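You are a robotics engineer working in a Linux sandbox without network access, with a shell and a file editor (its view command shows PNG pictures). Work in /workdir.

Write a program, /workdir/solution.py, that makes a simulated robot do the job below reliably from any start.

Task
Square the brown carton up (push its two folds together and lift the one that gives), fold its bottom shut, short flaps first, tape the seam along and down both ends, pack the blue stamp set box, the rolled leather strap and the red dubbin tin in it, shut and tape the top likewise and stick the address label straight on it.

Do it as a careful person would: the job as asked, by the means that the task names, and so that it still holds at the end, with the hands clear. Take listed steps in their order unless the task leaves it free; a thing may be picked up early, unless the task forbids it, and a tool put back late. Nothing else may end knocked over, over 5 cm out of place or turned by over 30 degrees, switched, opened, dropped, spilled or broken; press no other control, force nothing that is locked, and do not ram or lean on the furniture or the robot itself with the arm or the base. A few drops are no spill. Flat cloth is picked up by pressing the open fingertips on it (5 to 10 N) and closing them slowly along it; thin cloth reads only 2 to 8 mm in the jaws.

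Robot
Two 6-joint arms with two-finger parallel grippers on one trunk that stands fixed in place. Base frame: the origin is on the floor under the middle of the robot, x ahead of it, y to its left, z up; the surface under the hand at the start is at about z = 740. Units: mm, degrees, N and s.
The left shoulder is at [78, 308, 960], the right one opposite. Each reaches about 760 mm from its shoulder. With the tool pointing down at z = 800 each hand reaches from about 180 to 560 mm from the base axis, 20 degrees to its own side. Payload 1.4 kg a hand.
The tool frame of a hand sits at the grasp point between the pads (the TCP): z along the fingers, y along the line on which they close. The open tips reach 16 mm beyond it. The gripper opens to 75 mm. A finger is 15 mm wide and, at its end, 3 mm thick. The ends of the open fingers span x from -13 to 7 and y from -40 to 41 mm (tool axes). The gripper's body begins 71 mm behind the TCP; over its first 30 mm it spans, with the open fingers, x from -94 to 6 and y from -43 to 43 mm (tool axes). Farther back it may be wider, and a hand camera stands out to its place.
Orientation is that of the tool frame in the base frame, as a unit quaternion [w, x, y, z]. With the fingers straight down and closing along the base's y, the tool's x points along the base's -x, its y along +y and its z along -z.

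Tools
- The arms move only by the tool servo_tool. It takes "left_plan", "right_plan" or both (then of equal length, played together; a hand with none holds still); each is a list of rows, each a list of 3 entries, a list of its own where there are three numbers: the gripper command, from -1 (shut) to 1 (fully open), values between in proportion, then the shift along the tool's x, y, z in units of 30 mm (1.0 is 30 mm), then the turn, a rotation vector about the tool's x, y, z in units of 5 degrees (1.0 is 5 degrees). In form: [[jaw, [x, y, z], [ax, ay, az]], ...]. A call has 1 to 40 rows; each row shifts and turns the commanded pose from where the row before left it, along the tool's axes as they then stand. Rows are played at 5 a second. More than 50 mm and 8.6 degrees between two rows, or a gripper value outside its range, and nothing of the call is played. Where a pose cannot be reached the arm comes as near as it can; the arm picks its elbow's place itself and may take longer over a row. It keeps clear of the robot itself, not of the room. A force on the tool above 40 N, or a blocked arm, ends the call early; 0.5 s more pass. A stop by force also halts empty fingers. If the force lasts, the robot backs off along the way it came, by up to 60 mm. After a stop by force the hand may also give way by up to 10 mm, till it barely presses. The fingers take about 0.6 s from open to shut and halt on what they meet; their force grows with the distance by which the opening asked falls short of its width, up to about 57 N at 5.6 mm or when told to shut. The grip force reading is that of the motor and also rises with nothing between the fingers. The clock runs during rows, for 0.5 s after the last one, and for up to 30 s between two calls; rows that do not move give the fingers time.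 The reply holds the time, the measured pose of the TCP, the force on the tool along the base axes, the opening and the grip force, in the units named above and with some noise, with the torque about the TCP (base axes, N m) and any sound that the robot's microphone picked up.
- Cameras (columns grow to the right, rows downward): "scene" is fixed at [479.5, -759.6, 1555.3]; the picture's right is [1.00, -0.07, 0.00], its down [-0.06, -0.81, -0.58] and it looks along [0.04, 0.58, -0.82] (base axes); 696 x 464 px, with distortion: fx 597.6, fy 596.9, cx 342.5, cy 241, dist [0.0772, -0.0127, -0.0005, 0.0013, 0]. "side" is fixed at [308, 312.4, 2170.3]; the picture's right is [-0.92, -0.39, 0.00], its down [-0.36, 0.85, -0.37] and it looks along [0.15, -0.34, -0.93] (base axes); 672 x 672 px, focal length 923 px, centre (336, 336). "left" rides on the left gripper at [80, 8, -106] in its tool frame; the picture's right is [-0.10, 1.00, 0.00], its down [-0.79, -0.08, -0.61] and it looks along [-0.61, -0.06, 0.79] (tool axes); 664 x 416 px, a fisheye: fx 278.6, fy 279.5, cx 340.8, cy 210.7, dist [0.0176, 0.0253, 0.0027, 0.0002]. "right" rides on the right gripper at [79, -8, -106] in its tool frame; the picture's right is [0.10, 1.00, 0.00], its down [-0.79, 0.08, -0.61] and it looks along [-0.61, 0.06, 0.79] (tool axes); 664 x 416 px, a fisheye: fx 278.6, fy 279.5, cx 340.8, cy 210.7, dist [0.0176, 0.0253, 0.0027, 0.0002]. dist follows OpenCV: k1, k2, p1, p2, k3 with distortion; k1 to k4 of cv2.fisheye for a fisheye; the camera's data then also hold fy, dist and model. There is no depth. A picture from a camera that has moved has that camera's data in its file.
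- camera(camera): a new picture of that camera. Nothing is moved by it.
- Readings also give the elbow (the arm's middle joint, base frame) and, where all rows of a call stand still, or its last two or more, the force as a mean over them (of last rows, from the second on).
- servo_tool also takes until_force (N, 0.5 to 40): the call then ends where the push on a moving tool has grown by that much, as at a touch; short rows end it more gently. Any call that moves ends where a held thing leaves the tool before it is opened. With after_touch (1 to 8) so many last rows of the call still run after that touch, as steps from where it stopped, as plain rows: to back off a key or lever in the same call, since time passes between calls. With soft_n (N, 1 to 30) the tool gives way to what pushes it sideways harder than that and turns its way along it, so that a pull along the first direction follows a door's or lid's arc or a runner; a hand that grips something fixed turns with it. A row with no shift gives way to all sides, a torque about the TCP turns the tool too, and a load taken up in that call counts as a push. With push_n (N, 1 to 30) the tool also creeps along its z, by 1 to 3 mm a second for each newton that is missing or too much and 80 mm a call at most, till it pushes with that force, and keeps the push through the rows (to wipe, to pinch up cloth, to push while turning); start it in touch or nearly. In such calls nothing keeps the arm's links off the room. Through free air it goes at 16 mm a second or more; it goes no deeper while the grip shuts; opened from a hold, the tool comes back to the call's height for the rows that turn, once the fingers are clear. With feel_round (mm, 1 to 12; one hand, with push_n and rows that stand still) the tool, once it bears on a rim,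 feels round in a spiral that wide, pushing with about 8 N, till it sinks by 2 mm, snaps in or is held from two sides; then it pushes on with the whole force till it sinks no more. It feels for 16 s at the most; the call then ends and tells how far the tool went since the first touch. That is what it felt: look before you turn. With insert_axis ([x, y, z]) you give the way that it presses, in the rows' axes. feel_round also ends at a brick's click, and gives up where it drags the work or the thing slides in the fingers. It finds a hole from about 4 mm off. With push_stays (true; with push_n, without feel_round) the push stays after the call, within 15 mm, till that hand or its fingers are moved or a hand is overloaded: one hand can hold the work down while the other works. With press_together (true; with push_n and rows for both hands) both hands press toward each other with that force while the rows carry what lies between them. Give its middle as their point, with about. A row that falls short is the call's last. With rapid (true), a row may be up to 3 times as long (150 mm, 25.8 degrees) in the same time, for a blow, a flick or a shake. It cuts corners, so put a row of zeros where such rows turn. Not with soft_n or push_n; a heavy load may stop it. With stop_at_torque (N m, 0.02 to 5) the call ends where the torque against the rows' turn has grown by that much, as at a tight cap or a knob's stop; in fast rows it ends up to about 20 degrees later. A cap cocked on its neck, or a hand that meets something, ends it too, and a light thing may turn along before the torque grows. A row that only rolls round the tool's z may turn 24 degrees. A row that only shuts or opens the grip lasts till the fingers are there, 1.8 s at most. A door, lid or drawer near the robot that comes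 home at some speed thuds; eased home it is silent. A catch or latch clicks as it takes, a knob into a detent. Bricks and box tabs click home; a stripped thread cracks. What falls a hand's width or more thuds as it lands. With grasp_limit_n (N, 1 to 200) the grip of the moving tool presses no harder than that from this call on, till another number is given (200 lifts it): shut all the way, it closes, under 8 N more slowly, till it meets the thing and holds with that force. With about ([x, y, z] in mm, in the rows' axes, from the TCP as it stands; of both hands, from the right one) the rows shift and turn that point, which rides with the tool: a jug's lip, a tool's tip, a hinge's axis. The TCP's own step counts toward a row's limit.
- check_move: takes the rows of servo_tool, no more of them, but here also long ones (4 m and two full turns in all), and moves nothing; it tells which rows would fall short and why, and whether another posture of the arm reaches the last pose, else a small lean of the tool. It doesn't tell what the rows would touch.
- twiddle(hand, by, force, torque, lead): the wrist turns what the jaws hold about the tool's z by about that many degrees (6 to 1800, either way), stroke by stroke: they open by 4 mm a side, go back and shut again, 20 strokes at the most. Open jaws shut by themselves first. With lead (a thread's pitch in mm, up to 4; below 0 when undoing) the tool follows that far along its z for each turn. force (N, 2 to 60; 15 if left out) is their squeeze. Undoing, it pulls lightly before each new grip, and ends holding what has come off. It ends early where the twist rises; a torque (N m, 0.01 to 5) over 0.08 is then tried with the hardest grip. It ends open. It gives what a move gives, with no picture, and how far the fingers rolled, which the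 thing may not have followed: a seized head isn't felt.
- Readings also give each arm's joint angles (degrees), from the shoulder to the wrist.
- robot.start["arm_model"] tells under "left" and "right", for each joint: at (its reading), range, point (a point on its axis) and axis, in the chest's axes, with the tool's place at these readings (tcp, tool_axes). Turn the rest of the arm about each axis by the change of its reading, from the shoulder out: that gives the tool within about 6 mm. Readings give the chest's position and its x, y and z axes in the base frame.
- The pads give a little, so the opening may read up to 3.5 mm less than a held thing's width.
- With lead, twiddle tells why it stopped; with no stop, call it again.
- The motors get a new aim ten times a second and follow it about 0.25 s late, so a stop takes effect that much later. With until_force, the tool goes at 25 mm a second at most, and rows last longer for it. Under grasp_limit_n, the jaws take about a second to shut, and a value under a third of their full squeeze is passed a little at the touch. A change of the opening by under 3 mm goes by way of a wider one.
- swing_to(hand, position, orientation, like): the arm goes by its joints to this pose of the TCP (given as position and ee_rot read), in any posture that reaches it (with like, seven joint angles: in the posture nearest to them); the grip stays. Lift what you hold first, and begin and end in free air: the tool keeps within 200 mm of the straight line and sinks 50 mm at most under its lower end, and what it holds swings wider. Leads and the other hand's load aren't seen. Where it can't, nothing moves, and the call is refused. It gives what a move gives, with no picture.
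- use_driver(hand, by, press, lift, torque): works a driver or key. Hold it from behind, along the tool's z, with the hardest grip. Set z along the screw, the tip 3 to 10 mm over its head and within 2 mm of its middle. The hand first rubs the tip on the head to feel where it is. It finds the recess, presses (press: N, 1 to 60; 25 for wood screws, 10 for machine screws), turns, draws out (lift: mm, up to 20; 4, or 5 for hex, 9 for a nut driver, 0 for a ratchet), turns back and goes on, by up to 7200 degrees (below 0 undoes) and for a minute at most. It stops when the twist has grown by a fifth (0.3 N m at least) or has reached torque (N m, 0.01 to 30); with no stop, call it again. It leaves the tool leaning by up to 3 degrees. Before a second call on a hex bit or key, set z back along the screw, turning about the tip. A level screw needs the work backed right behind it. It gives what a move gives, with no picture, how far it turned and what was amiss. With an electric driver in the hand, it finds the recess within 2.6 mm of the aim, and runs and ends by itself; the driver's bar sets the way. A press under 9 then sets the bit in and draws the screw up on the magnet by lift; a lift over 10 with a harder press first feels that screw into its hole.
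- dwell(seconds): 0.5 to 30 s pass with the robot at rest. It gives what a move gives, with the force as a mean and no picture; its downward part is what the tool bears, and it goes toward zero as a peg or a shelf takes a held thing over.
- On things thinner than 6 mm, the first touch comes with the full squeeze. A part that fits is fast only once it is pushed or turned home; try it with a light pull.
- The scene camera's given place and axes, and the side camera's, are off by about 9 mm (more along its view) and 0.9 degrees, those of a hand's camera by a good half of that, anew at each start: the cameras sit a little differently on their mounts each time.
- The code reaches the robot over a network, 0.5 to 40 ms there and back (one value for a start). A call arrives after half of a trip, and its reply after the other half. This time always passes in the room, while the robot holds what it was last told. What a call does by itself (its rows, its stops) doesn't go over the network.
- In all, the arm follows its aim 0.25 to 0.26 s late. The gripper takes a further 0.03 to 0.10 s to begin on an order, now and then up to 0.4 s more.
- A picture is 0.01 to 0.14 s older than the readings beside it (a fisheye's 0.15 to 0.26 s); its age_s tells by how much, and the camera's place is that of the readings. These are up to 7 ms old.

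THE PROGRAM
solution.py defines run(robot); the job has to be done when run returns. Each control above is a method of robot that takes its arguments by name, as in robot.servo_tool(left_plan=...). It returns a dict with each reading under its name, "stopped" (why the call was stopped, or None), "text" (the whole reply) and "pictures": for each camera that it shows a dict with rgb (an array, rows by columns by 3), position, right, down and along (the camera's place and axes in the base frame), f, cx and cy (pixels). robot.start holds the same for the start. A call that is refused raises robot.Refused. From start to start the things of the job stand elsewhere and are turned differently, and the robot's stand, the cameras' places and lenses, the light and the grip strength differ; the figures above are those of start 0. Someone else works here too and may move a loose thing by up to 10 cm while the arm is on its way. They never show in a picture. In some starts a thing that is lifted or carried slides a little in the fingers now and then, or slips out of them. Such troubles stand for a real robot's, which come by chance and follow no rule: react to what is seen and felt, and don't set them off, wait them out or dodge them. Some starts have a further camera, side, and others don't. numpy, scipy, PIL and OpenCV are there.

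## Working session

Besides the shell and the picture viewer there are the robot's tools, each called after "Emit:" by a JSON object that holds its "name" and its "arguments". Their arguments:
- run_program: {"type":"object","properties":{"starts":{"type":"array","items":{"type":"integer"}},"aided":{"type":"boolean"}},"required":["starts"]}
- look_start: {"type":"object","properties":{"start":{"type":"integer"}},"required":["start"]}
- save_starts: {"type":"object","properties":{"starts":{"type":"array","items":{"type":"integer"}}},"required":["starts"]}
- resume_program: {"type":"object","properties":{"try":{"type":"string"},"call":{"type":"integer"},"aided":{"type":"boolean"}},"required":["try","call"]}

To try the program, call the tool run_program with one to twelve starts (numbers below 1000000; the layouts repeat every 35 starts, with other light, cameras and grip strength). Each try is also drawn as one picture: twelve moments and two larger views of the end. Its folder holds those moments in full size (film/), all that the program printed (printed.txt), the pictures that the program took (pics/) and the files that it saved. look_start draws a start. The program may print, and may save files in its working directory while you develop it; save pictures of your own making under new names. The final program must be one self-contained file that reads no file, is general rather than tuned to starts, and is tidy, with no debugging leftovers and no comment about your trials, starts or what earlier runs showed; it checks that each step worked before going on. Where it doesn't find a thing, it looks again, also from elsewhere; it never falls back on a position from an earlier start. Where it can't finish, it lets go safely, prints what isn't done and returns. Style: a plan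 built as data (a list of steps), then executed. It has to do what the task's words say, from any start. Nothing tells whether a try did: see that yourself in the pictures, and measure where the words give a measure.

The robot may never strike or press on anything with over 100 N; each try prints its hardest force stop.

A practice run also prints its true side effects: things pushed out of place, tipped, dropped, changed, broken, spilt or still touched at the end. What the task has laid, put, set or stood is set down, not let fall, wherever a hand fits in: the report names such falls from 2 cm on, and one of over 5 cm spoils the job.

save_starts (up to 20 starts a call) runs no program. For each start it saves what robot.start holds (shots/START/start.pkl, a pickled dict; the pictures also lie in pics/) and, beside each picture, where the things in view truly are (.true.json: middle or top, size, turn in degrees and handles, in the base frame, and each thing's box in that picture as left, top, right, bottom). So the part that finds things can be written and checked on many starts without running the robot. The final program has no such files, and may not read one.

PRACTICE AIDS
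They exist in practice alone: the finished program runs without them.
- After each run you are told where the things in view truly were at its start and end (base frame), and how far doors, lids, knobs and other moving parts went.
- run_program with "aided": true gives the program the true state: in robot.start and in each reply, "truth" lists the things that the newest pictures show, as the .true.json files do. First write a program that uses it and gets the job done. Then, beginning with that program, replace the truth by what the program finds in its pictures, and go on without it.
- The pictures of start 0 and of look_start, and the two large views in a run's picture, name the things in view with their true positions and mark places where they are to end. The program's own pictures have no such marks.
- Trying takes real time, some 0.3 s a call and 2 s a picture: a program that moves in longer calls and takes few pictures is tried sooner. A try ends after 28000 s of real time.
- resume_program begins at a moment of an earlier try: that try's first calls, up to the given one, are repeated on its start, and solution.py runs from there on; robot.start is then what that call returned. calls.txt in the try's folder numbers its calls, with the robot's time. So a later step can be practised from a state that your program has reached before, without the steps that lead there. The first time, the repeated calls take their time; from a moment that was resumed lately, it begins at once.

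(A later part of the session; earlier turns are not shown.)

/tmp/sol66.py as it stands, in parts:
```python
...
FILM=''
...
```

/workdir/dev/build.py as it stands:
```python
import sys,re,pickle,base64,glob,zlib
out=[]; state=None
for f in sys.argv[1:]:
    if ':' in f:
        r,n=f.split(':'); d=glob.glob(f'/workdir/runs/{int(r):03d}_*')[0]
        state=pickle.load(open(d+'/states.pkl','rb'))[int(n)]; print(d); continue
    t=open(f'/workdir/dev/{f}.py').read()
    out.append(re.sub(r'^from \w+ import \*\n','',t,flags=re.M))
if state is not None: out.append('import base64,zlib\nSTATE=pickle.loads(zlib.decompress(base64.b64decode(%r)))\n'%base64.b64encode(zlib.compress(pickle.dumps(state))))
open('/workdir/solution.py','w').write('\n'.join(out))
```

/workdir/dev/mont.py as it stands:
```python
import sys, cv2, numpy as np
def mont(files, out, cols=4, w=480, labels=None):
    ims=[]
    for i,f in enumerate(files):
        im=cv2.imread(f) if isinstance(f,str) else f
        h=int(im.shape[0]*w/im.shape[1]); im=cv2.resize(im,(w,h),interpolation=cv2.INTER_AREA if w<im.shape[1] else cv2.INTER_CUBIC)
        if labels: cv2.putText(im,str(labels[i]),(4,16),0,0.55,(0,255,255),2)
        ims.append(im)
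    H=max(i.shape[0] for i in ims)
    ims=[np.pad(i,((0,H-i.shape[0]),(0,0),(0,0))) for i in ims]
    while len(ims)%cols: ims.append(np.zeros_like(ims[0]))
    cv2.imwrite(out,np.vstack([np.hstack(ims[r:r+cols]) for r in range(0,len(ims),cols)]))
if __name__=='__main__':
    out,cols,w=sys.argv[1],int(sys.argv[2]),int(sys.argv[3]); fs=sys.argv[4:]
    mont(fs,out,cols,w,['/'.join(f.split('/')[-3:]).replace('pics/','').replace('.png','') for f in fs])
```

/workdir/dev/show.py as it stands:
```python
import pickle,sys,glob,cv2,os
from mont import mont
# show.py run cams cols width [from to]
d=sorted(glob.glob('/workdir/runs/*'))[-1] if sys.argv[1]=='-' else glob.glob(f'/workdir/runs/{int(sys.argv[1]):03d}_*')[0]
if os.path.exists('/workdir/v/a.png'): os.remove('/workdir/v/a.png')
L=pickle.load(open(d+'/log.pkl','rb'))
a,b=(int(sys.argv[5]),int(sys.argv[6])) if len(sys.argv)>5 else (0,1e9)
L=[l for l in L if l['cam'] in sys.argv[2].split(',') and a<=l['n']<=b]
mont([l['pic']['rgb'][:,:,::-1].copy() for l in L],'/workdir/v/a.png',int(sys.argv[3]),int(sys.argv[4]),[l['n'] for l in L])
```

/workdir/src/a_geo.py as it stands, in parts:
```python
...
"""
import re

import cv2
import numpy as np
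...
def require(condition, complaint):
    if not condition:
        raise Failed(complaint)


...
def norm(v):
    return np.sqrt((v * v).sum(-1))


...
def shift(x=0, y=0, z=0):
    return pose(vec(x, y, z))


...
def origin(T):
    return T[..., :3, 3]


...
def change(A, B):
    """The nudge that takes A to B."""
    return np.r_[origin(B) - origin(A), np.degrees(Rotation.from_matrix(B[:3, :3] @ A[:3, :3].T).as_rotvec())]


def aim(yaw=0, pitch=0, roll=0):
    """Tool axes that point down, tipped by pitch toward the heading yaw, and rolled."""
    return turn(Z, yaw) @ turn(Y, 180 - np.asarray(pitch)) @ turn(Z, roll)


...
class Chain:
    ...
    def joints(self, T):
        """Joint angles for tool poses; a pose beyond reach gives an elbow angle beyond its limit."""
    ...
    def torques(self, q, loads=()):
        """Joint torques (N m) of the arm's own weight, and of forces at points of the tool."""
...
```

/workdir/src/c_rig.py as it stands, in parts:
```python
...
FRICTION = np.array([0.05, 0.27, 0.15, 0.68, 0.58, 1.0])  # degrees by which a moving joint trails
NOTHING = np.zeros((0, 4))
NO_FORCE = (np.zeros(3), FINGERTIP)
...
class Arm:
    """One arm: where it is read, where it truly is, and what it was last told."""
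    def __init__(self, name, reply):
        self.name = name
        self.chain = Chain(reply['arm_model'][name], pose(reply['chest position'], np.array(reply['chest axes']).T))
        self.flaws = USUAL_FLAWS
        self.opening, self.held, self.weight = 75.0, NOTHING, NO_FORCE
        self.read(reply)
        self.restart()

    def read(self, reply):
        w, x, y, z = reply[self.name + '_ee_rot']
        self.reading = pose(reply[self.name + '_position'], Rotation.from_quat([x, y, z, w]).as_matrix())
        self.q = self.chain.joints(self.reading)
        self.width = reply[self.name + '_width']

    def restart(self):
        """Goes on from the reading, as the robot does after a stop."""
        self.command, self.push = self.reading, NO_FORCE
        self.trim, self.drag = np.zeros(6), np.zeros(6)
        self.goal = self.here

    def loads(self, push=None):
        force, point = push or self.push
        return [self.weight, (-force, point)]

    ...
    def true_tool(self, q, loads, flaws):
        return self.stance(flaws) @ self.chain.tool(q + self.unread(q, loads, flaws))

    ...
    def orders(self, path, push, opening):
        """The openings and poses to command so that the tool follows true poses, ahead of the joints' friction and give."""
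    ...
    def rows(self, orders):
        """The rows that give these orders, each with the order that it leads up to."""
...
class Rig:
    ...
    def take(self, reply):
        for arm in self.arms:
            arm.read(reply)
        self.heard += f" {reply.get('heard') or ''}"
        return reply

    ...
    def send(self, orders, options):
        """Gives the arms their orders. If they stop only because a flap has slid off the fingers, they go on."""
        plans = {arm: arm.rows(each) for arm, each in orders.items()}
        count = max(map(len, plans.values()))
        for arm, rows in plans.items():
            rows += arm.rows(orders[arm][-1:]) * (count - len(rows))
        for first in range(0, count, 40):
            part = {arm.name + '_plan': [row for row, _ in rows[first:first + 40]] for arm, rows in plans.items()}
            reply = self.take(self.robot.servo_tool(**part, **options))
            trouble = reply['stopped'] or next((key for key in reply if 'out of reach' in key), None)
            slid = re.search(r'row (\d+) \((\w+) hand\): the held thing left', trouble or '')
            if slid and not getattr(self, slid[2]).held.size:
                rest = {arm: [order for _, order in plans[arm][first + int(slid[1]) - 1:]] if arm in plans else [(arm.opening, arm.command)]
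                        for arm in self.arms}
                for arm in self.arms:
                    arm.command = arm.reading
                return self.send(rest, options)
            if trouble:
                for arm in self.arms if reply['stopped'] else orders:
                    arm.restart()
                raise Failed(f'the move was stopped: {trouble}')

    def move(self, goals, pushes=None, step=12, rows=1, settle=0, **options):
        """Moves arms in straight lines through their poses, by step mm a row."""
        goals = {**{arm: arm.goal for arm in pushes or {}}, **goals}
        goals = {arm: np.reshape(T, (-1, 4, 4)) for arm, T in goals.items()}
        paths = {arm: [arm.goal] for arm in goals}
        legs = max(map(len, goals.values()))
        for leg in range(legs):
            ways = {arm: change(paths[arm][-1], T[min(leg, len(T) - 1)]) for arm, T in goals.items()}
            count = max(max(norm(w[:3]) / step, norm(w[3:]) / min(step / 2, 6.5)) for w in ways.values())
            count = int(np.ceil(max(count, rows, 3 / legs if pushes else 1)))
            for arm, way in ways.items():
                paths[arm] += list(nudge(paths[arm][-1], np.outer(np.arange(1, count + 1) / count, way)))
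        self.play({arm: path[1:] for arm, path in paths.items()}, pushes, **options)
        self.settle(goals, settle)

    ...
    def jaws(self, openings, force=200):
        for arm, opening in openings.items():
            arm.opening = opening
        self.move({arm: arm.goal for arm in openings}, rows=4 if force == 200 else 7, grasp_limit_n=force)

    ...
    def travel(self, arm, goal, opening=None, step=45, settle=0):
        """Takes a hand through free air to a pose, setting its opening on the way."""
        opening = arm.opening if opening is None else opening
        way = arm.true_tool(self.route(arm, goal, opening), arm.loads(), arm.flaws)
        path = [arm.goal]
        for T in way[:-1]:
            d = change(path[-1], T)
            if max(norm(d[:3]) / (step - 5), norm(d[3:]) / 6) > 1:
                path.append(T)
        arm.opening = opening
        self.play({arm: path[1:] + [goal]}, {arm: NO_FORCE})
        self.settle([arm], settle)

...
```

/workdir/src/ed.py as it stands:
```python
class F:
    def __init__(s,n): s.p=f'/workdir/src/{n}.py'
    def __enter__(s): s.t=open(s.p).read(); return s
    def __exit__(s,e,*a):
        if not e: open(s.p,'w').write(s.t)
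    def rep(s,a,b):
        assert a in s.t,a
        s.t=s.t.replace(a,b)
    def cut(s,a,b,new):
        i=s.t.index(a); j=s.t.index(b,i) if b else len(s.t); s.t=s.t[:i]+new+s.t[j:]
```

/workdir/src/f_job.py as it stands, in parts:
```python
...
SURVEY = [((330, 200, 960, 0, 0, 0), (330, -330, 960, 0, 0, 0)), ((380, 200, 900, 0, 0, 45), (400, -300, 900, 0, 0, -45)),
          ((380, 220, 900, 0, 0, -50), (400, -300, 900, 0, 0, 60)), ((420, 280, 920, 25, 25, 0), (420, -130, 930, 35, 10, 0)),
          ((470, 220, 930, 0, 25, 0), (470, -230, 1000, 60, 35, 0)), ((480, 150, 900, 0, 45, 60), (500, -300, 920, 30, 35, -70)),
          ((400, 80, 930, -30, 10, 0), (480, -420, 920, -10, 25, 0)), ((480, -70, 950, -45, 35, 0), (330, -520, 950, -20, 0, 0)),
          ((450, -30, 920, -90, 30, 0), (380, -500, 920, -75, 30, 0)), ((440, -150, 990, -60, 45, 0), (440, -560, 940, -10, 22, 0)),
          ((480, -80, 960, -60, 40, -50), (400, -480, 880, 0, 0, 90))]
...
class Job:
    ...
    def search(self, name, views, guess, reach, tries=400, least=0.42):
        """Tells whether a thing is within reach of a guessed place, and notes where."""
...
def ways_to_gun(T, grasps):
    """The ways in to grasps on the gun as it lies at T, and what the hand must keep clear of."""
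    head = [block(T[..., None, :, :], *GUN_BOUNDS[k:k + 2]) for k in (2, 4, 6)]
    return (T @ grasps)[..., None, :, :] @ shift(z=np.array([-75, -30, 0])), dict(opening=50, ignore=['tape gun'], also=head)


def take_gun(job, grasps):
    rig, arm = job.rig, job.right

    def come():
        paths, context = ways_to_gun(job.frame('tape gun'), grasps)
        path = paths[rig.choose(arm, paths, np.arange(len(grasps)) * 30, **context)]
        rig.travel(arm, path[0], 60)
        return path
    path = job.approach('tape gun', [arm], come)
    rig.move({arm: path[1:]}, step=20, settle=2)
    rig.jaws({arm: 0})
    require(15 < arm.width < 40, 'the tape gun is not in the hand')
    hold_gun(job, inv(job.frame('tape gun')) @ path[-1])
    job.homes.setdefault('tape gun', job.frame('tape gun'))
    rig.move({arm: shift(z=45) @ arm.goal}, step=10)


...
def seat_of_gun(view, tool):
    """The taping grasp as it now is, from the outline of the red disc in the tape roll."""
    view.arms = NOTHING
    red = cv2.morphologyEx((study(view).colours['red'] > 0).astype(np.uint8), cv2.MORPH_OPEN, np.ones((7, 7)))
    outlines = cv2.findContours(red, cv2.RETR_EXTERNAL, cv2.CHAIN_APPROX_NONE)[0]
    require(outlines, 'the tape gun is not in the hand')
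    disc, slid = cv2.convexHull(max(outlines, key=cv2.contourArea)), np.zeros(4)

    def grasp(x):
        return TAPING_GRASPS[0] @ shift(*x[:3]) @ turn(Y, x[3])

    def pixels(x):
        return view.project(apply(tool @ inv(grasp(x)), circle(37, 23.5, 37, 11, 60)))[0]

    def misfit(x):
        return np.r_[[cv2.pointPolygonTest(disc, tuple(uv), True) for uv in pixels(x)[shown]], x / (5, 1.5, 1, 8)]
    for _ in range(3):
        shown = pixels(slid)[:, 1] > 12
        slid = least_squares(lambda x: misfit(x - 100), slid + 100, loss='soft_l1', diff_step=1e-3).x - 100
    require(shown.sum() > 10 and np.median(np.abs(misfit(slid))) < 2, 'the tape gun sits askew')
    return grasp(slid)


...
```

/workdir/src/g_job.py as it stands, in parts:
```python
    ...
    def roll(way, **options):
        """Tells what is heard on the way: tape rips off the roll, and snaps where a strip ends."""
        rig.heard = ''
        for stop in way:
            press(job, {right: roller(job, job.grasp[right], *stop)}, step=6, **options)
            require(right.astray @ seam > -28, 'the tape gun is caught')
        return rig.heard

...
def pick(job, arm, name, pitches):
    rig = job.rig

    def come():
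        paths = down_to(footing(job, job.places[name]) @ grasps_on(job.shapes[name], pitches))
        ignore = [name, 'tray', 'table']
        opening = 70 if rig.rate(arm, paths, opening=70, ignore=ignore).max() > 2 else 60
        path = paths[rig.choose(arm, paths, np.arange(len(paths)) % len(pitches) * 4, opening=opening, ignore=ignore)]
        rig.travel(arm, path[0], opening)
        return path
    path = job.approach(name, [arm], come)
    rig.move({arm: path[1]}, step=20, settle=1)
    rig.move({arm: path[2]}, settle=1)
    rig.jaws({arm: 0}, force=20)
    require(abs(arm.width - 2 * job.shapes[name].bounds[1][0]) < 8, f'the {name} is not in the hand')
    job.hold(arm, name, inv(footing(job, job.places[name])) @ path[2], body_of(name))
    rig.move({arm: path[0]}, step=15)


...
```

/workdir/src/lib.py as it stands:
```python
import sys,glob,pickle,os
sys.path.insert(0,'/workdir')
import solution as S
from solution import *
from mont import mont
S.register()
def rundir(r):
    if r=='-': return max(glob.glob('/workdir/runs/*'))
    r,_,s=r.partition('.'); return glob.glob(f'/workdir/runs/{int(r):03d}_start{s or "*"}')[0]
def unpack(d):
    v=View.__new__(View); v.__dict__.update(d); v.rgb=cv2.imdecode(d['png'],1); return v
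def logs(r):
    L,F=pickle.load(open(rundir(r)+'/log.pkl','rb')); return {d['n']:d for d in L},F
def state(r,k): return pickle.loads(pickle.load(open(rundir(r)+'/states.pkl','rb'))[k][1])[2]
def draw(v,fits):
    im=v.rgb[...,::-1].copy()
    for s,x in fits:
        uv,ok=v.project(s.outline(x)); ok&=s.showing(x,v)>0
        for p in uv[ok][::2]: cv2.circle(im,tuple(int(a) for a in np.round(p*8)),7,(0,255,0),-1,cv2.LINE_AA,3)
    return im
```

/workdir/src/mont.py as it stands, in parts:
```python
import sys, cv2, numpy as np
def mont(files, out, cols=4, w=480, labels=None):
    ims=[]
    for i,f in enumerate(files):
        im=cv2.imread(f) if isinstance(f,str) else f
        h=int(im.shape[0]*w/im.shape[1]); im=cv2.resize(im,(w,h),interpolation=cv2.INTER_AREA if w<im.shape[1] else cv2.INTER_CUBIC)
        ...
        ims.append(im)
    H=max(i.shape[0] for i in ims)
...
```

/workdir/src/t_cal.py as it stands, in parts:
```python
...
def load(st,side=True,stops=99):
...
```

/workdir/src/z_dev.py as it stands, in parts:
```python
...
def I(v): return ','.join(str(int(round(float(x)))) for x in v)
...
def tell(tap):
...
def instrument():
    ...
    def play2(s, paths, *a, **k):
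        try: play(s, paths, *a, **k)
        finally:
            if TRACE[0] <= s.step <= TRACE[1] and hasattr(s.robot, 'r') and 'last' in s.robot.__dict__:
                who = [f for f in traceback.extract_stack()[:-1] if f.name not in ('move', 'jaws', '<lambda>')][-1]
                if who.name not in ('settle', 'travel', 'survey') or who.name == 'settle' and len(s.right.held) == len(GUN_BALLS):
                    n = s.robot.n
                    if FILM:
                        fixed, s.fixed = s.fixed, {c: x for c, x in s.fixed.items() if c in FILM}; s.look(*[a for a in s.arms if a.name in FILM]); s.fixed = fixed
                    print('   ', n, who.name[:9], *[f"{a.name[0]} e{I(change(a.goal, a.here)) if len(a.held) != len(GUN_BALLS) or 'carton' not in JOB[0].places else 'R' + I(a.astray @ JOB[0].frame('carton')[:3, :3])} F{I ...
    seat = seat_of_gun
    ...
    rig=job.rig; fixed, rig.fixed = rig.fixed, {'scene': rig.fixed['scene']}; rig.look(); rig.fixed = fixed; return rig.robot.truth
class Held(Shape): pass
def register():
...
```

```bash
cd /workdir && ls runs/087_start12 | head; sed -n '1,4p' runs/087_start12/calls.txt | cut -c1-400; python3 src/show.py 87.12 4 480 290-293,329 raw
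```

```text
calls.txt
film
film.png
log.pkl
out.txt
pics
printed.txt
solution.py
states.pkl
1 2.6 s servo_tool
2 3.6 s dwell
3 3.6 s camera
4 3.7 s cameraTraceback (most recent call last):
  File "/workdir/src/show.py", line 12, in <module>
    elif '-' in a: lo,hi=map(int,a.split('-')); sel=[n for n in sel if lo<=n<=hi]
                   ^^^^^
ValueError: invalid literal for int() with base 10: '293,329'
```

View /workdir/v/a.png

```text
The path /workdir/v/a.png does not exist. Please provide a valid path.
```

```bash
cd /workdir && python3 src/show.py 87.12 3 640 290,291,292,293,329,320 raw
```

```text
(no output)
```

View /workdir/v/a.png

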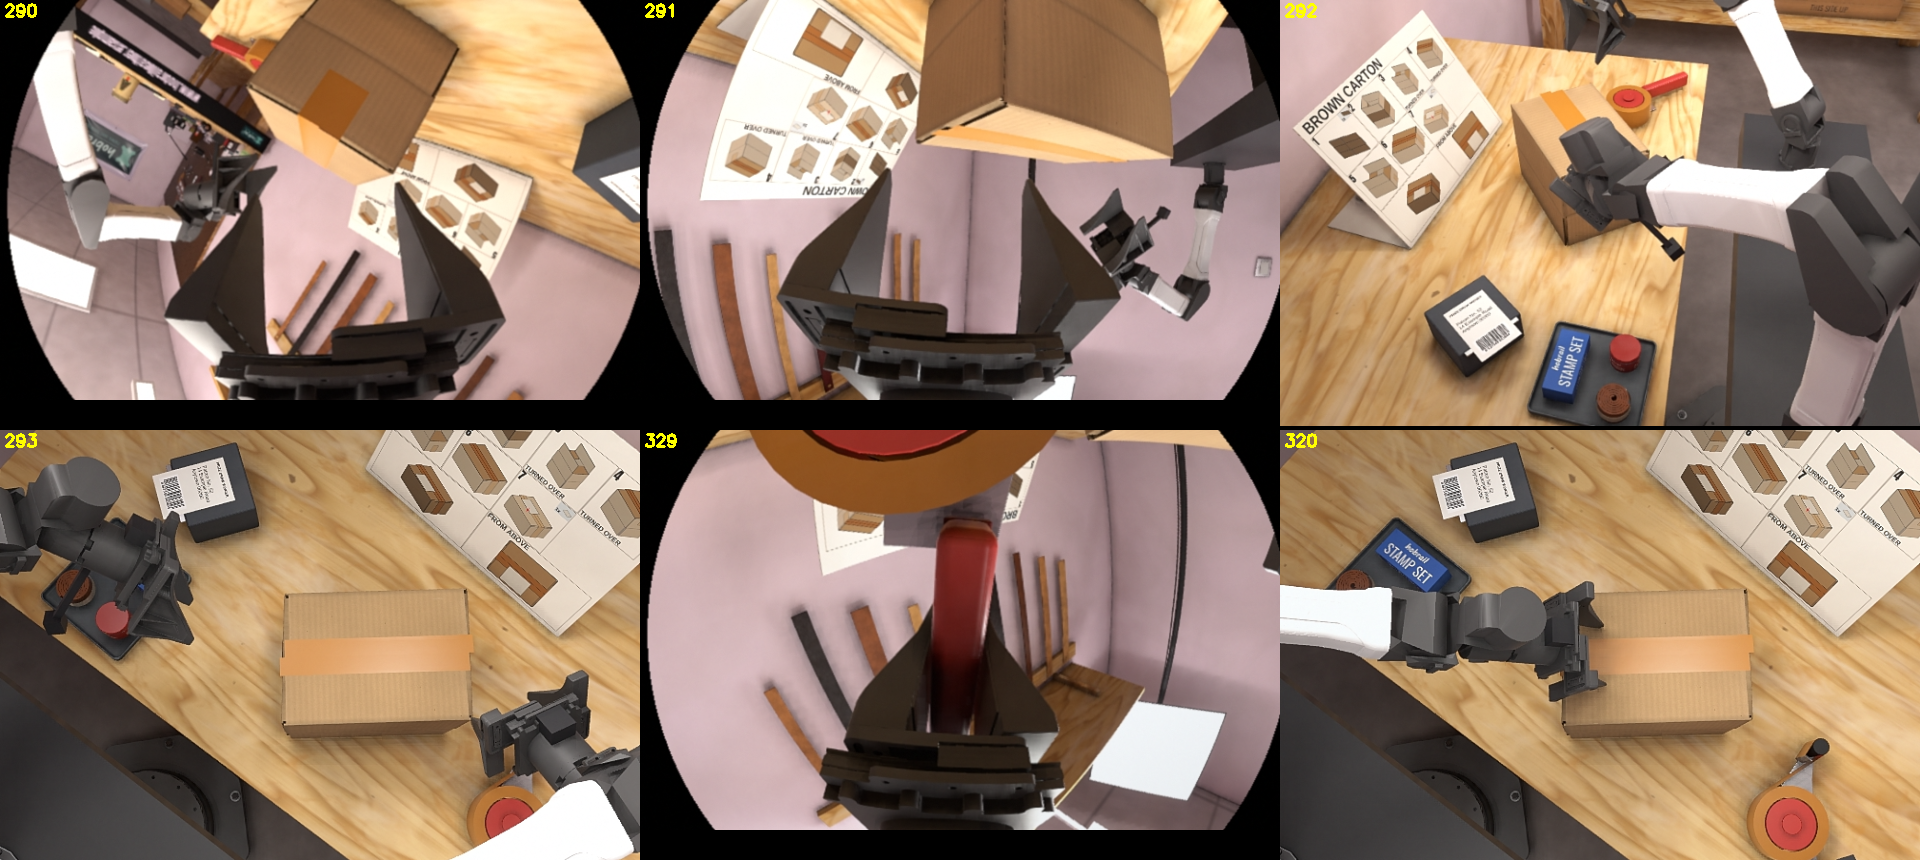

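```bash
cd /workdir/src && cat lib.py && cat > /tmp/z.py <<'E'
import sys; sys.path.insert(0,'/workdir/src')
from lib import *
L,F=logs('87.12')
ims=[]
for n,(x0,y0,x1,y1) in ((291,(270,0,470,180)),(293,(440,180,540,270))):
    im=cv2.imdecode(L[n]['png'],1)[...,::-1]; ims.append(cv2.resize(im[y0:y1,x0:x1],(500,450),interpolation=cv2.INTER_CUBIC))
for n in (304,313):
    im=cv2.imdecode(L[n]['png'],1)[...,::-1]; ims.append(cv2.resize(im[0:300,165:500],(500,450),interpolation=cv2.INTER_CUBIC))
cv2.imwrite('/workdir/v/a.png',np.hstack(ims))
E
python3 /tmp/z.py
```

```text
import sys,glob,pickle,os
sys.path.insert(0,'/workdir')
import solution as S
from solution import *
from mont import mont
S.register()
def rundir(r):
    if r=='-': return max(glob.glob('/workdir/runs/*'))
    r,_,s=r.partition('.'); return glob.glob(f'/workdir/runs/{int(r):03d}_start{s or "*"}')[0]
def unpack(d):
    v=View.__new__(View); v.__dict__.update(d); v.rgb=cv2.imdecode(d['png'],1); return v
def logs(r):
    L,F=pickle.load(open(rundir(r)+'/log.pkl','rb')); return {d['n']:d for d in L},F
def state(r,k): return pickle.loads(pickle.load(open(rundir(r)+'/states.pkl','rb'))[k][1])[2]
def draw(v,fits):
    im=v.rgb[...,::-1].copy()
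    for s,x in fits:
        uv,ok=v.project(s.outline(x)); ok&=s.showing(x,v)>0
        for p in uv[ok][::2]: cv2.circle(im,tuple(int(a) for a in np.round(p*8)),7,(0,255,0),-1,cv2.LINE_AA,3)
    return im
```

View /workdir/v/a.png

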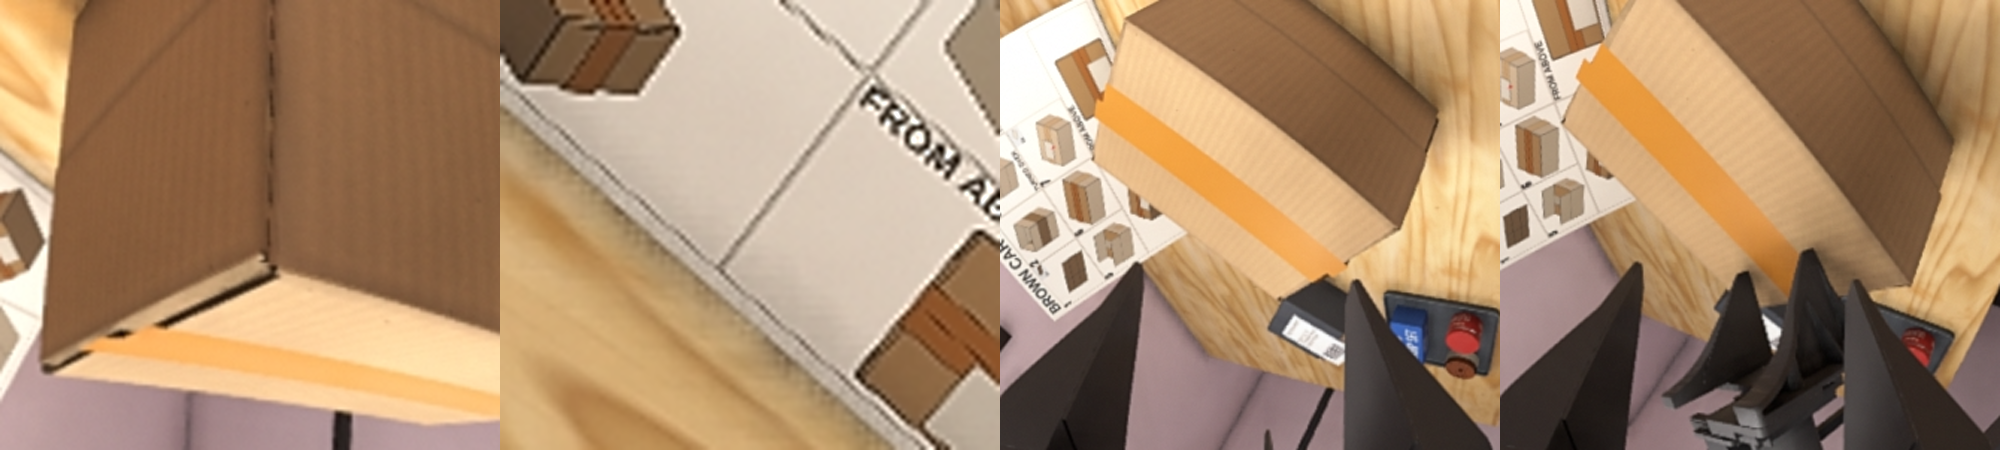

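```bash
cd /workdir/src && sed -n '/^class Chain/,$p' a_geo.py | head -90; cat > /tmp/fr.py <<'E'
import sys; sys.path.insert(0,'/workdir/src')
from lib import *
import glob
D={}
for d in sorted(glob.glob('/workdir/runs/0[678]*')):
    r=d.split('/')[-1]; st=int(r.split('start')[1])
    if not open(d+'/calls.txt').readline().startswith('1 '): continue
    try: L,F=logs(f'{int(r[:3])}.{st}')
    except Exception as e: continue
    if 3 not in L: continue
    start=pickle.load(open(f'/workdir/shots/{st}/start.pkl','rb'))
    for name in ('left','right'):
        arm=Arm(name,start); V=[v for n,v in sorted(L.items()) if v['name']==name][:11]; rows=[]
        for stops,v in zip(SURVEY,V):
            stop=stops[name=='right']
            q=np.linspace(*arm.joints(np.array([arm.goal, shift(*stop[:3]) @ aim(*stop[3:])])), 6)[1:]
            arm.orders(list(arm.true_tool(q,arm.loads(),arm.flaws)),NO_FORCE,75)
            rows.append((arm.drag.copy(), q[-1]+arm.drag*FRICTION-v['posture'][0], arm.chain.torques(q[-1],arm.loads())[0]))
        D[st,name]=np.array(rows)
pickle.dump(D,open('/tmp/fr.pkl','wb'))
np.set_printoptions(precision=2)
for k,R in sorted(D.items()):
    out=[]
    for j in range(6):
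        A=np.c_[R[:,0,j],np.ones(11)]; x=np.linalg.lstsq(A,R[:,1,j],rcond=None)[0]; out.append((*x,np.std(A@x-R[:,1,j])))
    print(k[0],k[1][0],*np.array(out).T)
E
python3 /tmp/fr.py
```

```text
class Chain:
    """Kinematics of one arm, with joint angles counted from the posture in which the hand points straight ahead."""

    def __init__(self, model, chest):
        joints, neutral = [0, 1, 3, 4, 5, 6], np.array([0, 0, 90, 0, 90, 0])
        T, points, axes = chest, [], []
        for j, angle in zip(joints, neutral):
            point, axis = np.array(model['point'][j], float), unit(np.array(model['axis'][j], float))
            points.append(apply(T, point))
            axes.append(T[:3, :3] @ axis)
            T = T @ pose(point) @ turn(axis, angle - model['at'][j]) @ pose(-point)
        p = np.array(points)
        sense = np.sign((np.array(axes) * [Z, Y, Y, Y, Z, X]).sum(1))
        self.limits = np.sort((np.array(model['range'])[joints].T - neutral) * sense, 0)
        self.base = np.r_[p[0, :2], p[1, 2]]
        self.offset, self.link = p[1, 0] - p[0, 0], p[4, 0] - p[3, 0]
        self.upper, self.fore = norm(p[2] - p[1]), norm(p[3] - p[2])
        self.crank = 90 - heading((p[3] - p[2])[::2])
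        self.wrist = apply(turn(Y, -90), [p[4, 0], p[5, 1], p[5, 2]] - apply(T, model['tcp']))

    def frames(self, q):
        """The tool's pose, and a point on each joint's axis with that axis."""
        column = pose(self.base) @ turn(Z, q[..., 0])
        shoulder = column @ shift(self.offset) @ turn(Y, q[..., 1])
        elbow = shoulder @ shift(z=self.upper) @ turn(Y, q[..., 2] + self.crank)
        knuckle = elbow @ shift(z=self.fore) @ turn(Y, q[..., 3] - self.crank)
        wrist = knuckle @ shift(self.link) @ turn(Z, q[..., 4])
        links = np.stack([column, shoulder, elbow, knuckle, wrist, wrist], -3)
        axes = np.einsum('...jab,jb->...ja', links[..., :3, :3], np.array([Z, Y, Y, Y, Z, X]))
        return wrist @ turn(X, q[..., 5]) @ turn(Y, 90) @ pose(-self.wrist), origin(links), axes

    def tool(self, q):
        return self.frames(q)[0]

    def joints(self, T):
        """Joint angles for tool poses; a pose beyond reach gives an elbow angle beyond its limit."""
        w = apply(T, self.wrist) - self.base
        azimuth = heading(w)
        R = turn(Z, -azimuth) @ T
        pitch = -heading(R[..., :3:2, 2])
        arm = vec(w[..., 2] + self.link * sin(pitch), norm(w[..., :2]) - self.link * cos(pitch) - self.offset)
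        a, b = self.upper, self.fore
        bend = np.degrees(np.arccos(np.clip((norm(arm) ** 2 - a * a - b * b) / (2 * a * b), -1, 1)))
        lift = heading(arm) - heading(vec(a + b * cos(bend), b * sin(bend)))
        return vec(azimuth, lift, bend - self.crank, wrap(pitch - lift - bend + self.crank),
                   np.degrees(np.arcsin(np.clip(R[..., 1, 2], -1, 1))), heading(R[..., 1, 1::-1]))

    def slack(self, q):
        """Degrees left to the nearest joint limit or to a nearly stretched elbow."""
        return np.minimum(np.minimum(q - self.limits[0], self.limits[1] - q).min(-1), q[..., 2] + self.crank - 12)

    def torques(self, q, loads=()):
        """Joint torques (N m) of the arm's own weight, and of forces at points of the tool."""
        T, at, axes = self.frames(q)

        def moment(place, force, last=6):
            return np.cross(axes, place[..., None, :] - at) @ force / 1000 * (np.arange(6) < last)
        own = (moment(at[..., 1:3, :].mean(-2), -14 * Z, 2) + moment(at[..., 2:4, :].mean(-2), -10 * Z, 3)
               + moment(at[..., 4, :], -5 * Z, 4) + moment(apply(T, (-44, 0, -110)), -9 * Z))
        return own, sum((moment(apply(T, point), force) for force, point in loads), 0 * own)

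    def balls(self, q, width, held):
        """Balls that cover the fingers (first), what they hold, the hand and the arm."""
        T, at, axes = self.frames(q)
        fingers = FINGER_BALLS[:, :4] + np.outer(FINGER_BALLS[:, 4], [0, width / 2, 0, 0])
        t = np.linspace(0, 1, 6)[:, None]
        shoulder, elbow, knuckle, wrist = (at[..., k:k + 1, :] for k in range(1, 5))
        motor = wrist + 64 * axes[..., 4:5, :]
        arm = np.concatenate([shoulder + (elbow - shoulder) * t[3:5], elbow + (knuckle - elbow) * t, wrist, motor], -2)
        radii = np.broadcast_to(np.array([36, 36, 44, 36, 32, 30, 32, 40, 42, 38.0])[:, None], arm.shape[:-1] + (1,))
        return np.concatenate([carry(T, np.r_[fingers, held, PALM_BALLS]), np.concatenate([arm, radii], -1)], -2)Traceback (most recent call last):
  File "/tmp/fr.py", line 7, in <module>
    if not open(d+'/calls.txt').readline().startswith('1 '): continue
           ~~~~^^^^^^^^^^^^^^^^
FileNotFoundError: [Errno 2] No such file or directory: '/workdir/runs/072_start28/calls.txt'
```

```bash
cd /workdir/src && sed -i "s|    if not open(d+'/calls.txt').readline().startswith('1 '): continue|    pass|" /tmp/fr.py && python3 /tmp/fr.py
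```

```text
2 l [0.06 0.13 0.11 0.45 0.49 0.51] [-0.03 -0.02 -0.02  0.02  0.05  0.  ] [0.12 0.13 0.33 0.3  0.18 0.12]
2 r [-0.02  0.2   0.07  0.21  0.47  0.42] [-0.13 -0.01 -0.02 -0.11 -0.01 -0.02] [0.14 0.23 0.28 0.23 0.11 0.16]
3 l [0.02 0.15 0.04 0.43 0.49 0.42] [-0.03 -0.01 -0.08 -0.09  0.08 -0.  ] [0.09 0.14 0.21 0.2  0.21 0.14]
3 r [0.01 0.27 0.19 0.53 0.41 0.58] [-0.09  0.11 -0.2   0.14  0.09 -0.03] [0.06 0.22 0.3  0.29 0.1  0.14]
4 l [-0.01  0.22  0.15  0.4   0.51  0.54] [-0.06  0.02 -0.21  0.14  0.08 -0.11] [0.08 0.17 0.36 0.28 0.26 0.11]
4 r [0.06 0.16 0.05 0.5  0.45 0.49] [-0.01 -0.03  0.15 -0.12  0.04 -0.01] [0.05 0.16 0.25 0.24 0.13 0.15]
5 l [0.04 0.18 0.05 0.56 0.41 0.47] [-0.    0.04 -0.15  0.   -0.09  0.03] [0.11 0.19 0.29 0.17 0.08 0.14]
5 r [-0.01  0.3   0.22  0.65  0.46  0.49] [-0.12 -0.01  0.03 -0.03  0.17  0.03] [0.17 0.26 0.38 0.23 0.13 0.19]
6 l [0.01 0.13 0.14 0.69 0.51 0.45] [-0.12  0.01 -0.19  0.15  0.03 -0.15] [0.05 0.27 0.47 0.34 0.15 0.14]
6 r [ 0.1   0.07 -0.13  0.28  0.41  0.66] [ 0.02 -0.    0.09 -0.18 -0.02  0.07] [0.11 0.2  0.28 0.24 0.17 0.16]
7 l [0.02 0.21 0.12 0.57 0.57 0.57] [-0.11  0.05 -0.14  0.06  0.07  0.04] [0.09 0.08 0.17 0.11 0.13 0.17]
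7 r [0.04 0.2  0.11 0.35 0.51 0.63] [-0.14 -0.06  0.03 -0.02  0.16 -0.02] [0.08 0.2  0.22 0.22 0.09 0.1 ]
8 l [-0.02  0.22  0.3   0.49  0.45  0.51] [ 0.03  0.11 -0.17 -0.11  0.    0.02] [0.12 0.21 0.47 0.37 0.15 0.13]
8 r [0.08 0.32 0.18 0.35 0.32 0.49] [-0.09 -0.05 -0.05  0.03  0.13  0.03] [0.24 0.22 0.34 0.28 0.14 0.27]
9 l [0.01 0.14 0.07 0.51 0.49 0.5 ] [-0.01  0.08 -0.19  0.1   0.06 -0.02] [0.09 0.17 0.31 0.39 0.15 0.14]
9 r [0.03 0.23 0.05 0.4  0.42 0.4 ] [ 0.01 -0.1   0.06 -0.13 -0.04  0.05] [0.12 0.17 0.38 0.29 0.13 0.08]
10 l [0.05 0.2  0.1  0.53 0.4  0.34] [ 0.    0.11 -0.17  0.02 -0.04  0.03] [0.12 0.16 0.33 0.34 0.23 0.16]
10 r [ 0.05  0.12 -0.04  0.34  0.32  0.57] [-0.01 -0.15  0.19 -0.2  -0.    0.16] [0.09 0.12 0.27 0.19 0.12 0.1 ]
11 l [0.07 0.2  0.11 0.54 0.53 0.51] [-0.04 -0.04 -0.04  0.05 -0.01 -0.  ] [0.05 0.12 0.28 0.29 0.11 0.09]
11 r [-0.02  0.26  0.07  0.37  0.45  0.53] [-0.1  -0.06  0.07 -0.17  0.02  0.06] [0.09 0.16 0.22 0.12 0.14 0.21]
12 l [ 0.02  0.23 -0.02  0.56  0.42  0.44] [-0.09  0.05 -0.02 -0.02  0.07 -0.07] [0.08 0.2  0.46 0.44 0.14 0.09]
12 r [0.01 0.16 0.13 0.41 0.47 0.47] [-0.05 -0.01  0.07 -0.14  0.14 -0.07] [0.2  0.33 0.44 0.26 0.13 0.2 ]
17 l [0.06 0.17 0.04 0.46 0.42 0.61] [-0.02 -0.12  0.24 -0.18  0.09  0.02] [0.09 0.17 0.22 0.29 0.18 0.16]
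17 r [ 0.02  0.14 -0.03  0.3   0.58  0.6 ] [-0.04 -0.05  0.09 -0.19  0.01  0.01] [0.07 0.11 0.21 0.16 0.15 0.1 ]
19 l [0.06 0.22 0.01 0.67 0.46 0.69] [ 0.   -0.01 -0.2   0.14 -0.03 -0.08] [0.12 0.18 0.49 0.4  0.17 0.12]
19 r [ 0.04  0.07 -0.11  0.29  0.33  0.46] [ 0.02 -0.08  0.11 -0.2   0.03 -0.02] [0.13 0.17 0.34 0.36 0.12 0.14]
20 l [0.05 0.07 0.08 0.48 0.53 0.51] [-0.09 -0.06 -0.06  0.06  0.    0.07] [0.11 0.18 0.3  0.28 0.21 0.14]
20 r [0.01 0.16 0.02 0.53 0.44 0.5 ] [-0.03 -0.01  0.08 -0.07  0.14  0.01] [0.12 0.23 0.49 0.37 0.13 0.16]
21 l [ 0.05  0.15 -0.18  0.51  0.49  0.39] [ 0.1  -0.03 -0.18  0.07 -0.02  0.13] [0.1  0.21 0.49 0.4  0.12 0.15]
21 r [0.08 0.25 0.26 0.43 0.53 0.56] [-0.05 -0.13  0.09 -0.18  0.04 -0.1 ] [0.13 0.2  0.2  0.26 0.14 0.19]
23 l [0.04 0.13 0.08 0.23 0.44 0.56] [-0.01  0.17 -0.36  0.14 -0.03 -0.1 ] [0.12 0.18 0.41 0.25 0.17 0.17]
23 r [-0.01  0.27  0.1   0.34  0.39  0.4 ] [-0.1  -0.04 -0.09 -0.1   0.12 -0.11] [0.11 0.19 0.2  0.21 0.12 0.12]
28 l [0.02 0.18 0.13 0.51 0.51 0.47] [-0.06  0.    0.02 -0.02  0.16  0.05] [0.06 0.11 0.28 0.36 0.16 0.13]
28 r [0.04 0.24 0.14 0.41 0.44 0.53] [-0.04  0.   -0.04 -0.   -0.01  0.06] [0.09 0.14 0.22 0.19 0.11 0.12]
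32 l [0.1  0.22 0.38 0.45 0.44 0.41] [-0.    0.1  -0.18  0.02  0.01 -0.09] [0.11 0.17 0.39 0.39 0.22 0.11]
32 r [0.01 0.19 0.13 0.33 0.44 0.39] [-0.05  0.01 -0.02 -0.03  0.11 -0.06] [0.13 0.18 0.27 0.25 0.19 0.19]
```

```bash
cd /workdir && cat > src/x_sync.py <<'E'
def exp(job):
    rig=job.rig
    def tour(tag):
        for a,s in ((job.right,-1),(job.left,1)):
            for T in (shift(290,450*s,980)@aim(0,10), shift(430,520*s,900)@aim(0,10), shift(290,450*s,980)@aim(0,10)):
                rig.travel(a,T); print(tag,a.name,I(change(a.goal,a.here)))
    tour('before')
    for a in (job.right,job.left):
        x,y,z,w=Rotation.from_matrix(a.command[:3,:3]).as_quat(); t=rig.robot.t
        r=rig.take(rig.robot.swing_to(hand=a.name,position=list(origin(a.command)),orientation=[w,x,y,z],like=list(rig.robot.last[a.name+'_joint angles'])))
        print('swing',a.name,round(r['time']-t,1),[I(change(b.goal,b.here)) for b in rig.arms],[k for k in r if not k.startswith(('left_','right_'))])
    tour('after')
E
python3 src/build.py from=87.12:2 exp=sync
```

```text
resume 087_start12 116
```

Emit:
{"name": "resume_program", "arguments": {"try": "087_start12", "call": 116, "aided": true}}

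```text
start 12: the program ran to its end; ended at 203 s after 15 calls; force stops 1, the hardest at 41 N; side effects: none; picture: runs/088_start12/film.png
truly, at the start (base frame, mm): brown carton middle [434.0, -118.0, 742.0], turned -106.0 degrees; blue stamp set box middle [415.0, 169.0, 762.0], turned -93.0 degrees; brown carton inside top [391.0, -106.0, 828.0], turned -106.0 degrees; rolled leather strap middle [330.0, 217.0, 760.0], turned -93.0 degrees; red dubbin tin middle [325.0, 131.0, 764.0], turned -93.0 degrees; address label middle [559.0, 151.0, 815.0], turned -128.0 degrees; brown carton left bottom flap middle [357.0, -60.0, 749.0], turned to 0.0 degrees (shut 90.0, open 0.0); brown carton front bottom flap middle [344.0, -92.0, 742.0], turned to 0.0 degrees (shut 90.0, open 0.0); brown carton back bottom flap middle [298.0, -256.0, 752.0], turned to 0.0 degrees (shut 90.0, open 0.0); brown carton left wall middle [444.0, -84.0, 749.0], turned to 2.0 degrees (shut 90.0, open 0.0); brown carton back wall middle [389.0, -281.0, 752.0], turned to 178.0 degrees (shut 90.0, open 0.0); brown carton left top flap middle [530.0, -108.0, 749.0], turned to 0.0 degrees (shut 90.0, open 0.0); brown carton front top flap middle [525.0, -143.0, 742.0], turned to 0.0 degrees (shut 90.0, open 0.0); prize tray middle [370.0, 172.0, 746.0], turned -93.0 degrees; brown carton back top flap middle [479.0, -306.0, 752.0], turned to 0.0 degrees (shut 90.0, open 0.0); label feeder middle [580.0, 135.0, 777.0], turned -128.0 degrees
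truly, at the end (base frame, mm): brown carton middle [432.0, -164.0, 742.0], turned -86.0 degrees; blue stamp set box middle [415.0, 169.0, 762.0], turned -93.0 degrees; brown carton inside top [388.0, -167.0, 828.0], turned -86.0 degrees; rolled leather strap middle [330.0, 217.0, 760.0], turned -93.0 degrees; red dubbin tin middle [325.0, 131.0, 764.0], turned -93.0 degrees; address label middle [559.0, 151.0, 815.0], turned -128.0 degrees; brown carton right bottom flap middle [350.0, -290.0, 829.0], turned to -0.0 degrees (shut 90.0, open 0.0); brown carton right wall middle [440.0, -285.0, 829.0], turned to 90.6 degrees (shut 90.0, open 0.0); brown carton back bottom flap middle [338.0, -168.0, 915.0], turned to 0.0 degrees (shut 90.0, open 0.0); brown carton back wall middle [432.0, -162.0, 915.0], turned to 89.4 degrees (shut 90.0, open 0.0); brown carton right top flap middle [529.0, -279.0, 829.0], turned to -0.0 degrees (shut 90.0, open 0.0); red tape gun middle [520.0, -476.0, 769.0], turned -27.0 degrees; brown carton front bottom flap middle [339.0, -170.0, 742.0], turned to 0.0 degrees (shut 90.0, open 0.0); prize tray middle [370.0, 172.0, 746.0], turned -93.0 degrees; brown carton back top flap middle [526.0, -156.0, 915.0], turned to 0.0 degrees (shut 90.0, open 0.0); brown carton left bottom flap middle [335.0, -47.0, 829.0], turned to 0.5 degrees (shut 90.0, open 0.0)
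truly, parts that move: brown carton left bottom flap turns from 90 (shut) to 0 (open) degrees: 0 at the start, 0 to 3.9 on the way, 0.5 at the end; brown carton front bottom flap turns from 90 (shut) to 0 (open) degrees: 0 at the start, -0.7 to 0 on the way, 0 at the end; brown carton back bottom flap turns from 90 (shut) to 0 (open) degrees: 0 at the start, 0 to 0 on the way, 0 at the end; brown carton left wall turns from 90 (shut) to 0 (open) degrees: 2 at the start, 2 to 135 on the way, 90.6 at the end; brown carton back wall turns from 90 (shut) to 0 (open) degrees: 178 at the start, 45 to 178 on the way, 89.4 at the end; brown carton left top flap turns from 90 (shut) to 0 (open) degrees: 0 at the start, 0 to 0 on the way, 0 at the end; brown carton front top flap turns from 90 (shut) to 0 (open) degrees: 0 at the start, 0 to 0.7 on the way, 0.7 at the end; brown carton back top flap turns from 90 (shut) to 0 (open) degrees: 0 at the start, 0 to 0 on the way, 0 at the end
```

```bash
cd /workdir; cat runs/088_start12/out.txt | cut -c1-250
```

```text
before right -7,6,-6,2,1,-1
before right -5,8,-10,3,1,-1
before right -6,8,-6,3,1,0
before left 6,-1,-1,1,-2,-1
before left 10,-4,6,0,-2,-1
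before left 5,3,2,0,-2,-1
swing right 0.8 ['5,3,2,0,-2,-2', '-2,4,-1,1,0,0'] ['stopped', 'text', 'time', 'chest position', 'chest axes', 'stops so far', 'truth', 'pictures']
swing left 0.7 ['1,-1,1,-1,-1,-2', '-2,4,-1,1,0,1'] ['stopped', 'text', 'time', 'chest position', 'chest axes', 'stops so far', 'truth', 'pictures']
after right -2,4,-1,1,0,1
after right 2,0,-2,1,-1,0
after right -2,0,-2,1,0,0
after left -1,-1,1,0,0,-2
after left 1,-2,1,-1,0,0
after left 1,-3,2,0,0,-1
DONE 2 exp call 131 t=203
```

```bash
cd /workdir/src && cat > _e.py <<'E'
from ed import *
with F('c_rig') as f:
    f.rep("self.opening, self.held, self.weight = 75.0, NOTHING, NO_FORCE\n","self.opening, self.held, self.weight, self.adrift = 75.0, NOTHING, NO_FORCE, False\n")
    f.rep("""        self.width = reply[self.name + '_width']
""","""        self.width, self.angles = reply[self.name + '_width'], list(reply[self.name + '_joint angles'])
""")
    f.rep("""            slid = re.search(""","""            for arm in self.arms:
                arm.adrift |= bool(trouble)
            slid = re.search(""")
    f.rep('''    def move(self, goals, pushes''','''    def anchor(self, arm):
        """Rows are steps from the commanded pose, which is known only roughly after a stop. This sets it anew."""
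        orientation = np.roll(Rotation.from_matrix(arm.reading[:3, :3]).as_quat(), 1)
        with suppress(self.robot.Refused):
            reply = self.robot.swing_to(hand=arm.name, position=list(origin(arm.reading)), orientation=list(orientation), like=arm.angles)
            arm.restart()
            arm.adrift = bool(self.take(reply)['stopped'])

    def move(self, goals, pushes''')
    f.rep('''        opening = arm.opening if opening is None else opening
        way =''','''        if arm.adrift:
            self.anchor(arm)
        opening = arm.opening if opening is None else opening
        way =''')
with F('a_geo') as f:
    f.rep("import re\n","import re\nfrom contextlib import suppress\n")
with F('f_job') as f:
    f.rep("np.median(np.abs(misfit(slid))) < 2, 'the","np.median(np.abs(misfit(slid))) < 2 and norm(slid) < 30, 'the")
    f.rep("""    rig.move({arm: path[1:]}, step=20, settle=2)
    rig.jaws({arm: 0})
""","""    rig.move({arm: path[1]}, step=20, settle=1)
    rig.move({arm: path[2]}, step=15, settle=2)
    require(norm(arm.astray) < 9, 'the hand does not get round the handle')
    rig.jaws({arm: 0})
""")
    f.rep("shift(z=np.array([-75, -30, 0]))","shift(z=np.array([-75, -38, 0]))")
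with F('z_dev') as f:
    f.rep("*(['|', tell(s.robot)] if FILM else []))","'rip' * str(s.robot.last.get('heard')).count('rip'), *(['|', tell(s.robot)] if FILM else []))")
E
python3 _e.py; head -12 a_geo.py; cd ..; python3 src/build.py from=87.12:5 last=5 trace=1-19
```

```text
"""Squares up a flat carton, shuts and tapes its bottom, packs it, shuts and tapes its top and labels it.

Units are mm, degrees and N. Poses are 4 x 4 matrices in the base frame; the helpers take whole arrays of them.
"""
import re
from contextlib import suppress

import cv2
import numpy as np
from scipy.optimize import least_squares
from scipy.sparse.csgraph import shortest_path
from scipy.spatial.transform import Rotation
resume 087_start12 228
```

Emit:
{"name": "resume_program", "arguments": {"try": "087_start12", "call": 228, "aided": true}}

```text
start 12: the program ran to its end; ended at 318 s after 5 calls; force stops 0; side effects: prize carton back bottom is still touched; prize carton front bottom is still touched; picture: runs/089_start12/film.png
truly, at the start (base frame, mm): brown carton middle [434.0, -118.0, 742.0], turned -106.0 degrees; blue stamp set box middle [415.0, 169.0, 762.0], turned -93.0 degrees; brown carton inside top [391.0, -106.0, 828.0], turned -106.0 degrees; rolled leather strap middle [330.0, 217.0, 760.0], turned -93.0 degrees; red dubbin tin middle [325.0, 131.0, 764.0], turned -93.0 degrees; address label middle [559.0, 151.0, 815.0], turned -128.0 degrees; brown carton left bottom flap middle [357.0, -60.0, 749.0], turned to 0.0 degrees (shut 90.0, open 0.0); brown carton front bottom flap middle [344.0, -92.0, 742.0], turned to 0.0 degrees (shut 90.0, open 0.0); brown carton back bottom flap middle [298.0, -256.0, 752.0], turned to 0.0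 degrees (shut 90.0, open 0.0); brown carton left wall middle [444.0, -84.0, 749.0], turned to 2.0 degrees (shut 90.0, open 0.0); brown carton back wall middle [389.0, -281.0, 752.0], turned to 178.0 degrees (shut 90.0, open 0.0); brown carton left top flap middle [530.0, -108.0, 749.0], turned to 0.0 degrees (shut 90.0, open 0.0); brown carton front top flap middle [525.0, -143.0, 742.0], turned to 0.0 degrees (shut 90.0, open 0.0); prize tray middle [370.0, 172.0, 746.0], turned -93.0 degrees; brown carton back top flap middle [479.0, -306.0, 752.0], turned to 0.0 degrees (shut 90.0, open 0.0); label feeder middle [580.0, 135.0, 777.0], turned -128.0 degrees
truly, at the end (base frame, mm): brown carton middle [404.0, -289.0, 876.0], turned -55.0 degrees; blue stamp set box middle [415.0, 169.0, 762.0], turned -93.0 degrees; brown carton inside top [475.0, -239.0, 921.0], turned -55.0 degrees; rolled leather strap middle [330.0, 217.0, 760.0], turned -93.0 degrees; red dubbin tin middle [325.0, 131.0, 764.0], turned -93.0 degrees; address label middle [559.0, 151.0, 815.0], turned -128.0 degrees; brown carton left bottom flap middle [431.0, -178.0, 923.0], turned to 90.0 degrees (shut 90.0, open 0.0); brown carton front bottom flap middle [439.0, -264.0, 927.0], turned to 90.3 degrees (shut 90.0, open 0.0); brown carton left wall middle [408.0, -142.0, 876.0], turned to 87.7 degrees (shut 90.0, open 0.0); brown carton back bottom flap middle [515.0, -220.0, 927.0], turned to 90.3 degrees (shut 90.0, open 0.0); brown carton right bottom flap middle [523.0, -306.0, 923.0], turned to 90.0 degrees (shut 90.0, open 0.0); brown carton back wall middle [550.0, -195.0, 876.0], turned to 92.3 degrees (shut 90.0, open 0.0); brown carton left top flap middle [408.0, -142.0, 786.0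], turned to 0.0 degrees (shut 90.0, open 0.0); brown carton right wall middle [546.0, -342.0, 876.0], turned to 87.7 degrees (shut 90.0, open 0.0); brown carton front top flap middle [406.0, -287.0, 783.0], turned to 3.3 degrees (shut 90.0, open 0.0); brown carton back top flap middle [550.0, -195.0, 783.0], turned to 0.3 degrees (shut 90.0, open 0.0)
truly, parts that move: brown carton left bottom flap turns from 90 (shut) to 0 (open) degrees: 0 at the start, 0 to 94.3 on the way, 90 at the end; brown carton front bottom flap turns from 90 (shut) to 0 (open) degrees: 0 at the start, 0 to 90.3 on the way, 90.3 at the end; brown carton back bottom flap turns from 90 (shut) to 0 (open) degrees: 0 at the start, 0 to 90.3 on the way, 90.3 at the end; brown carton left wall turns from 90 (shut) to 0 (open) degrees: 2 at the start, 2 to 93.3 on the way, 87.7 at the end; brown carton back wall turns from 90 (shut) to 0 (open) degrees: 178 at the start, 86.7 to 178 on the way, 92.3 at the end; brown carton left top flap turns from 90 (shut) to 0 (open) degrees: 0 at the start, 0 to 0 on the way, 0 at the end; brown carton front top flap turns from 90 (shut) to 0 (open) degrees: 0 at the start, -0.5 to 3.7 on the way, 3.3 at the end; brown carton back top flap turns from 90 (shut) to 0 (open) degrees: 0 at the start, -0.4 to 4.3 on the way, 0.3 at the end
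```

```bash
cd /workdir; cat runs/089_start12/out.txt | cut -c1-250
```

```text
FAIL 228 AttributeError("'Arm' object has no attribute 'adrift'") ['tape_seam:1672', 'watch:1054', 'travel:555']
```

```bash
cd /workdir && sed -i 's/^class Held(Shape): pass/class Held(Shape): pass\nArm.adrift = False/' src/z_dev.py && python3 src/build.py from=87.12:5 last=5 trace=1-19
```

```text
resume 087_start12 228
```

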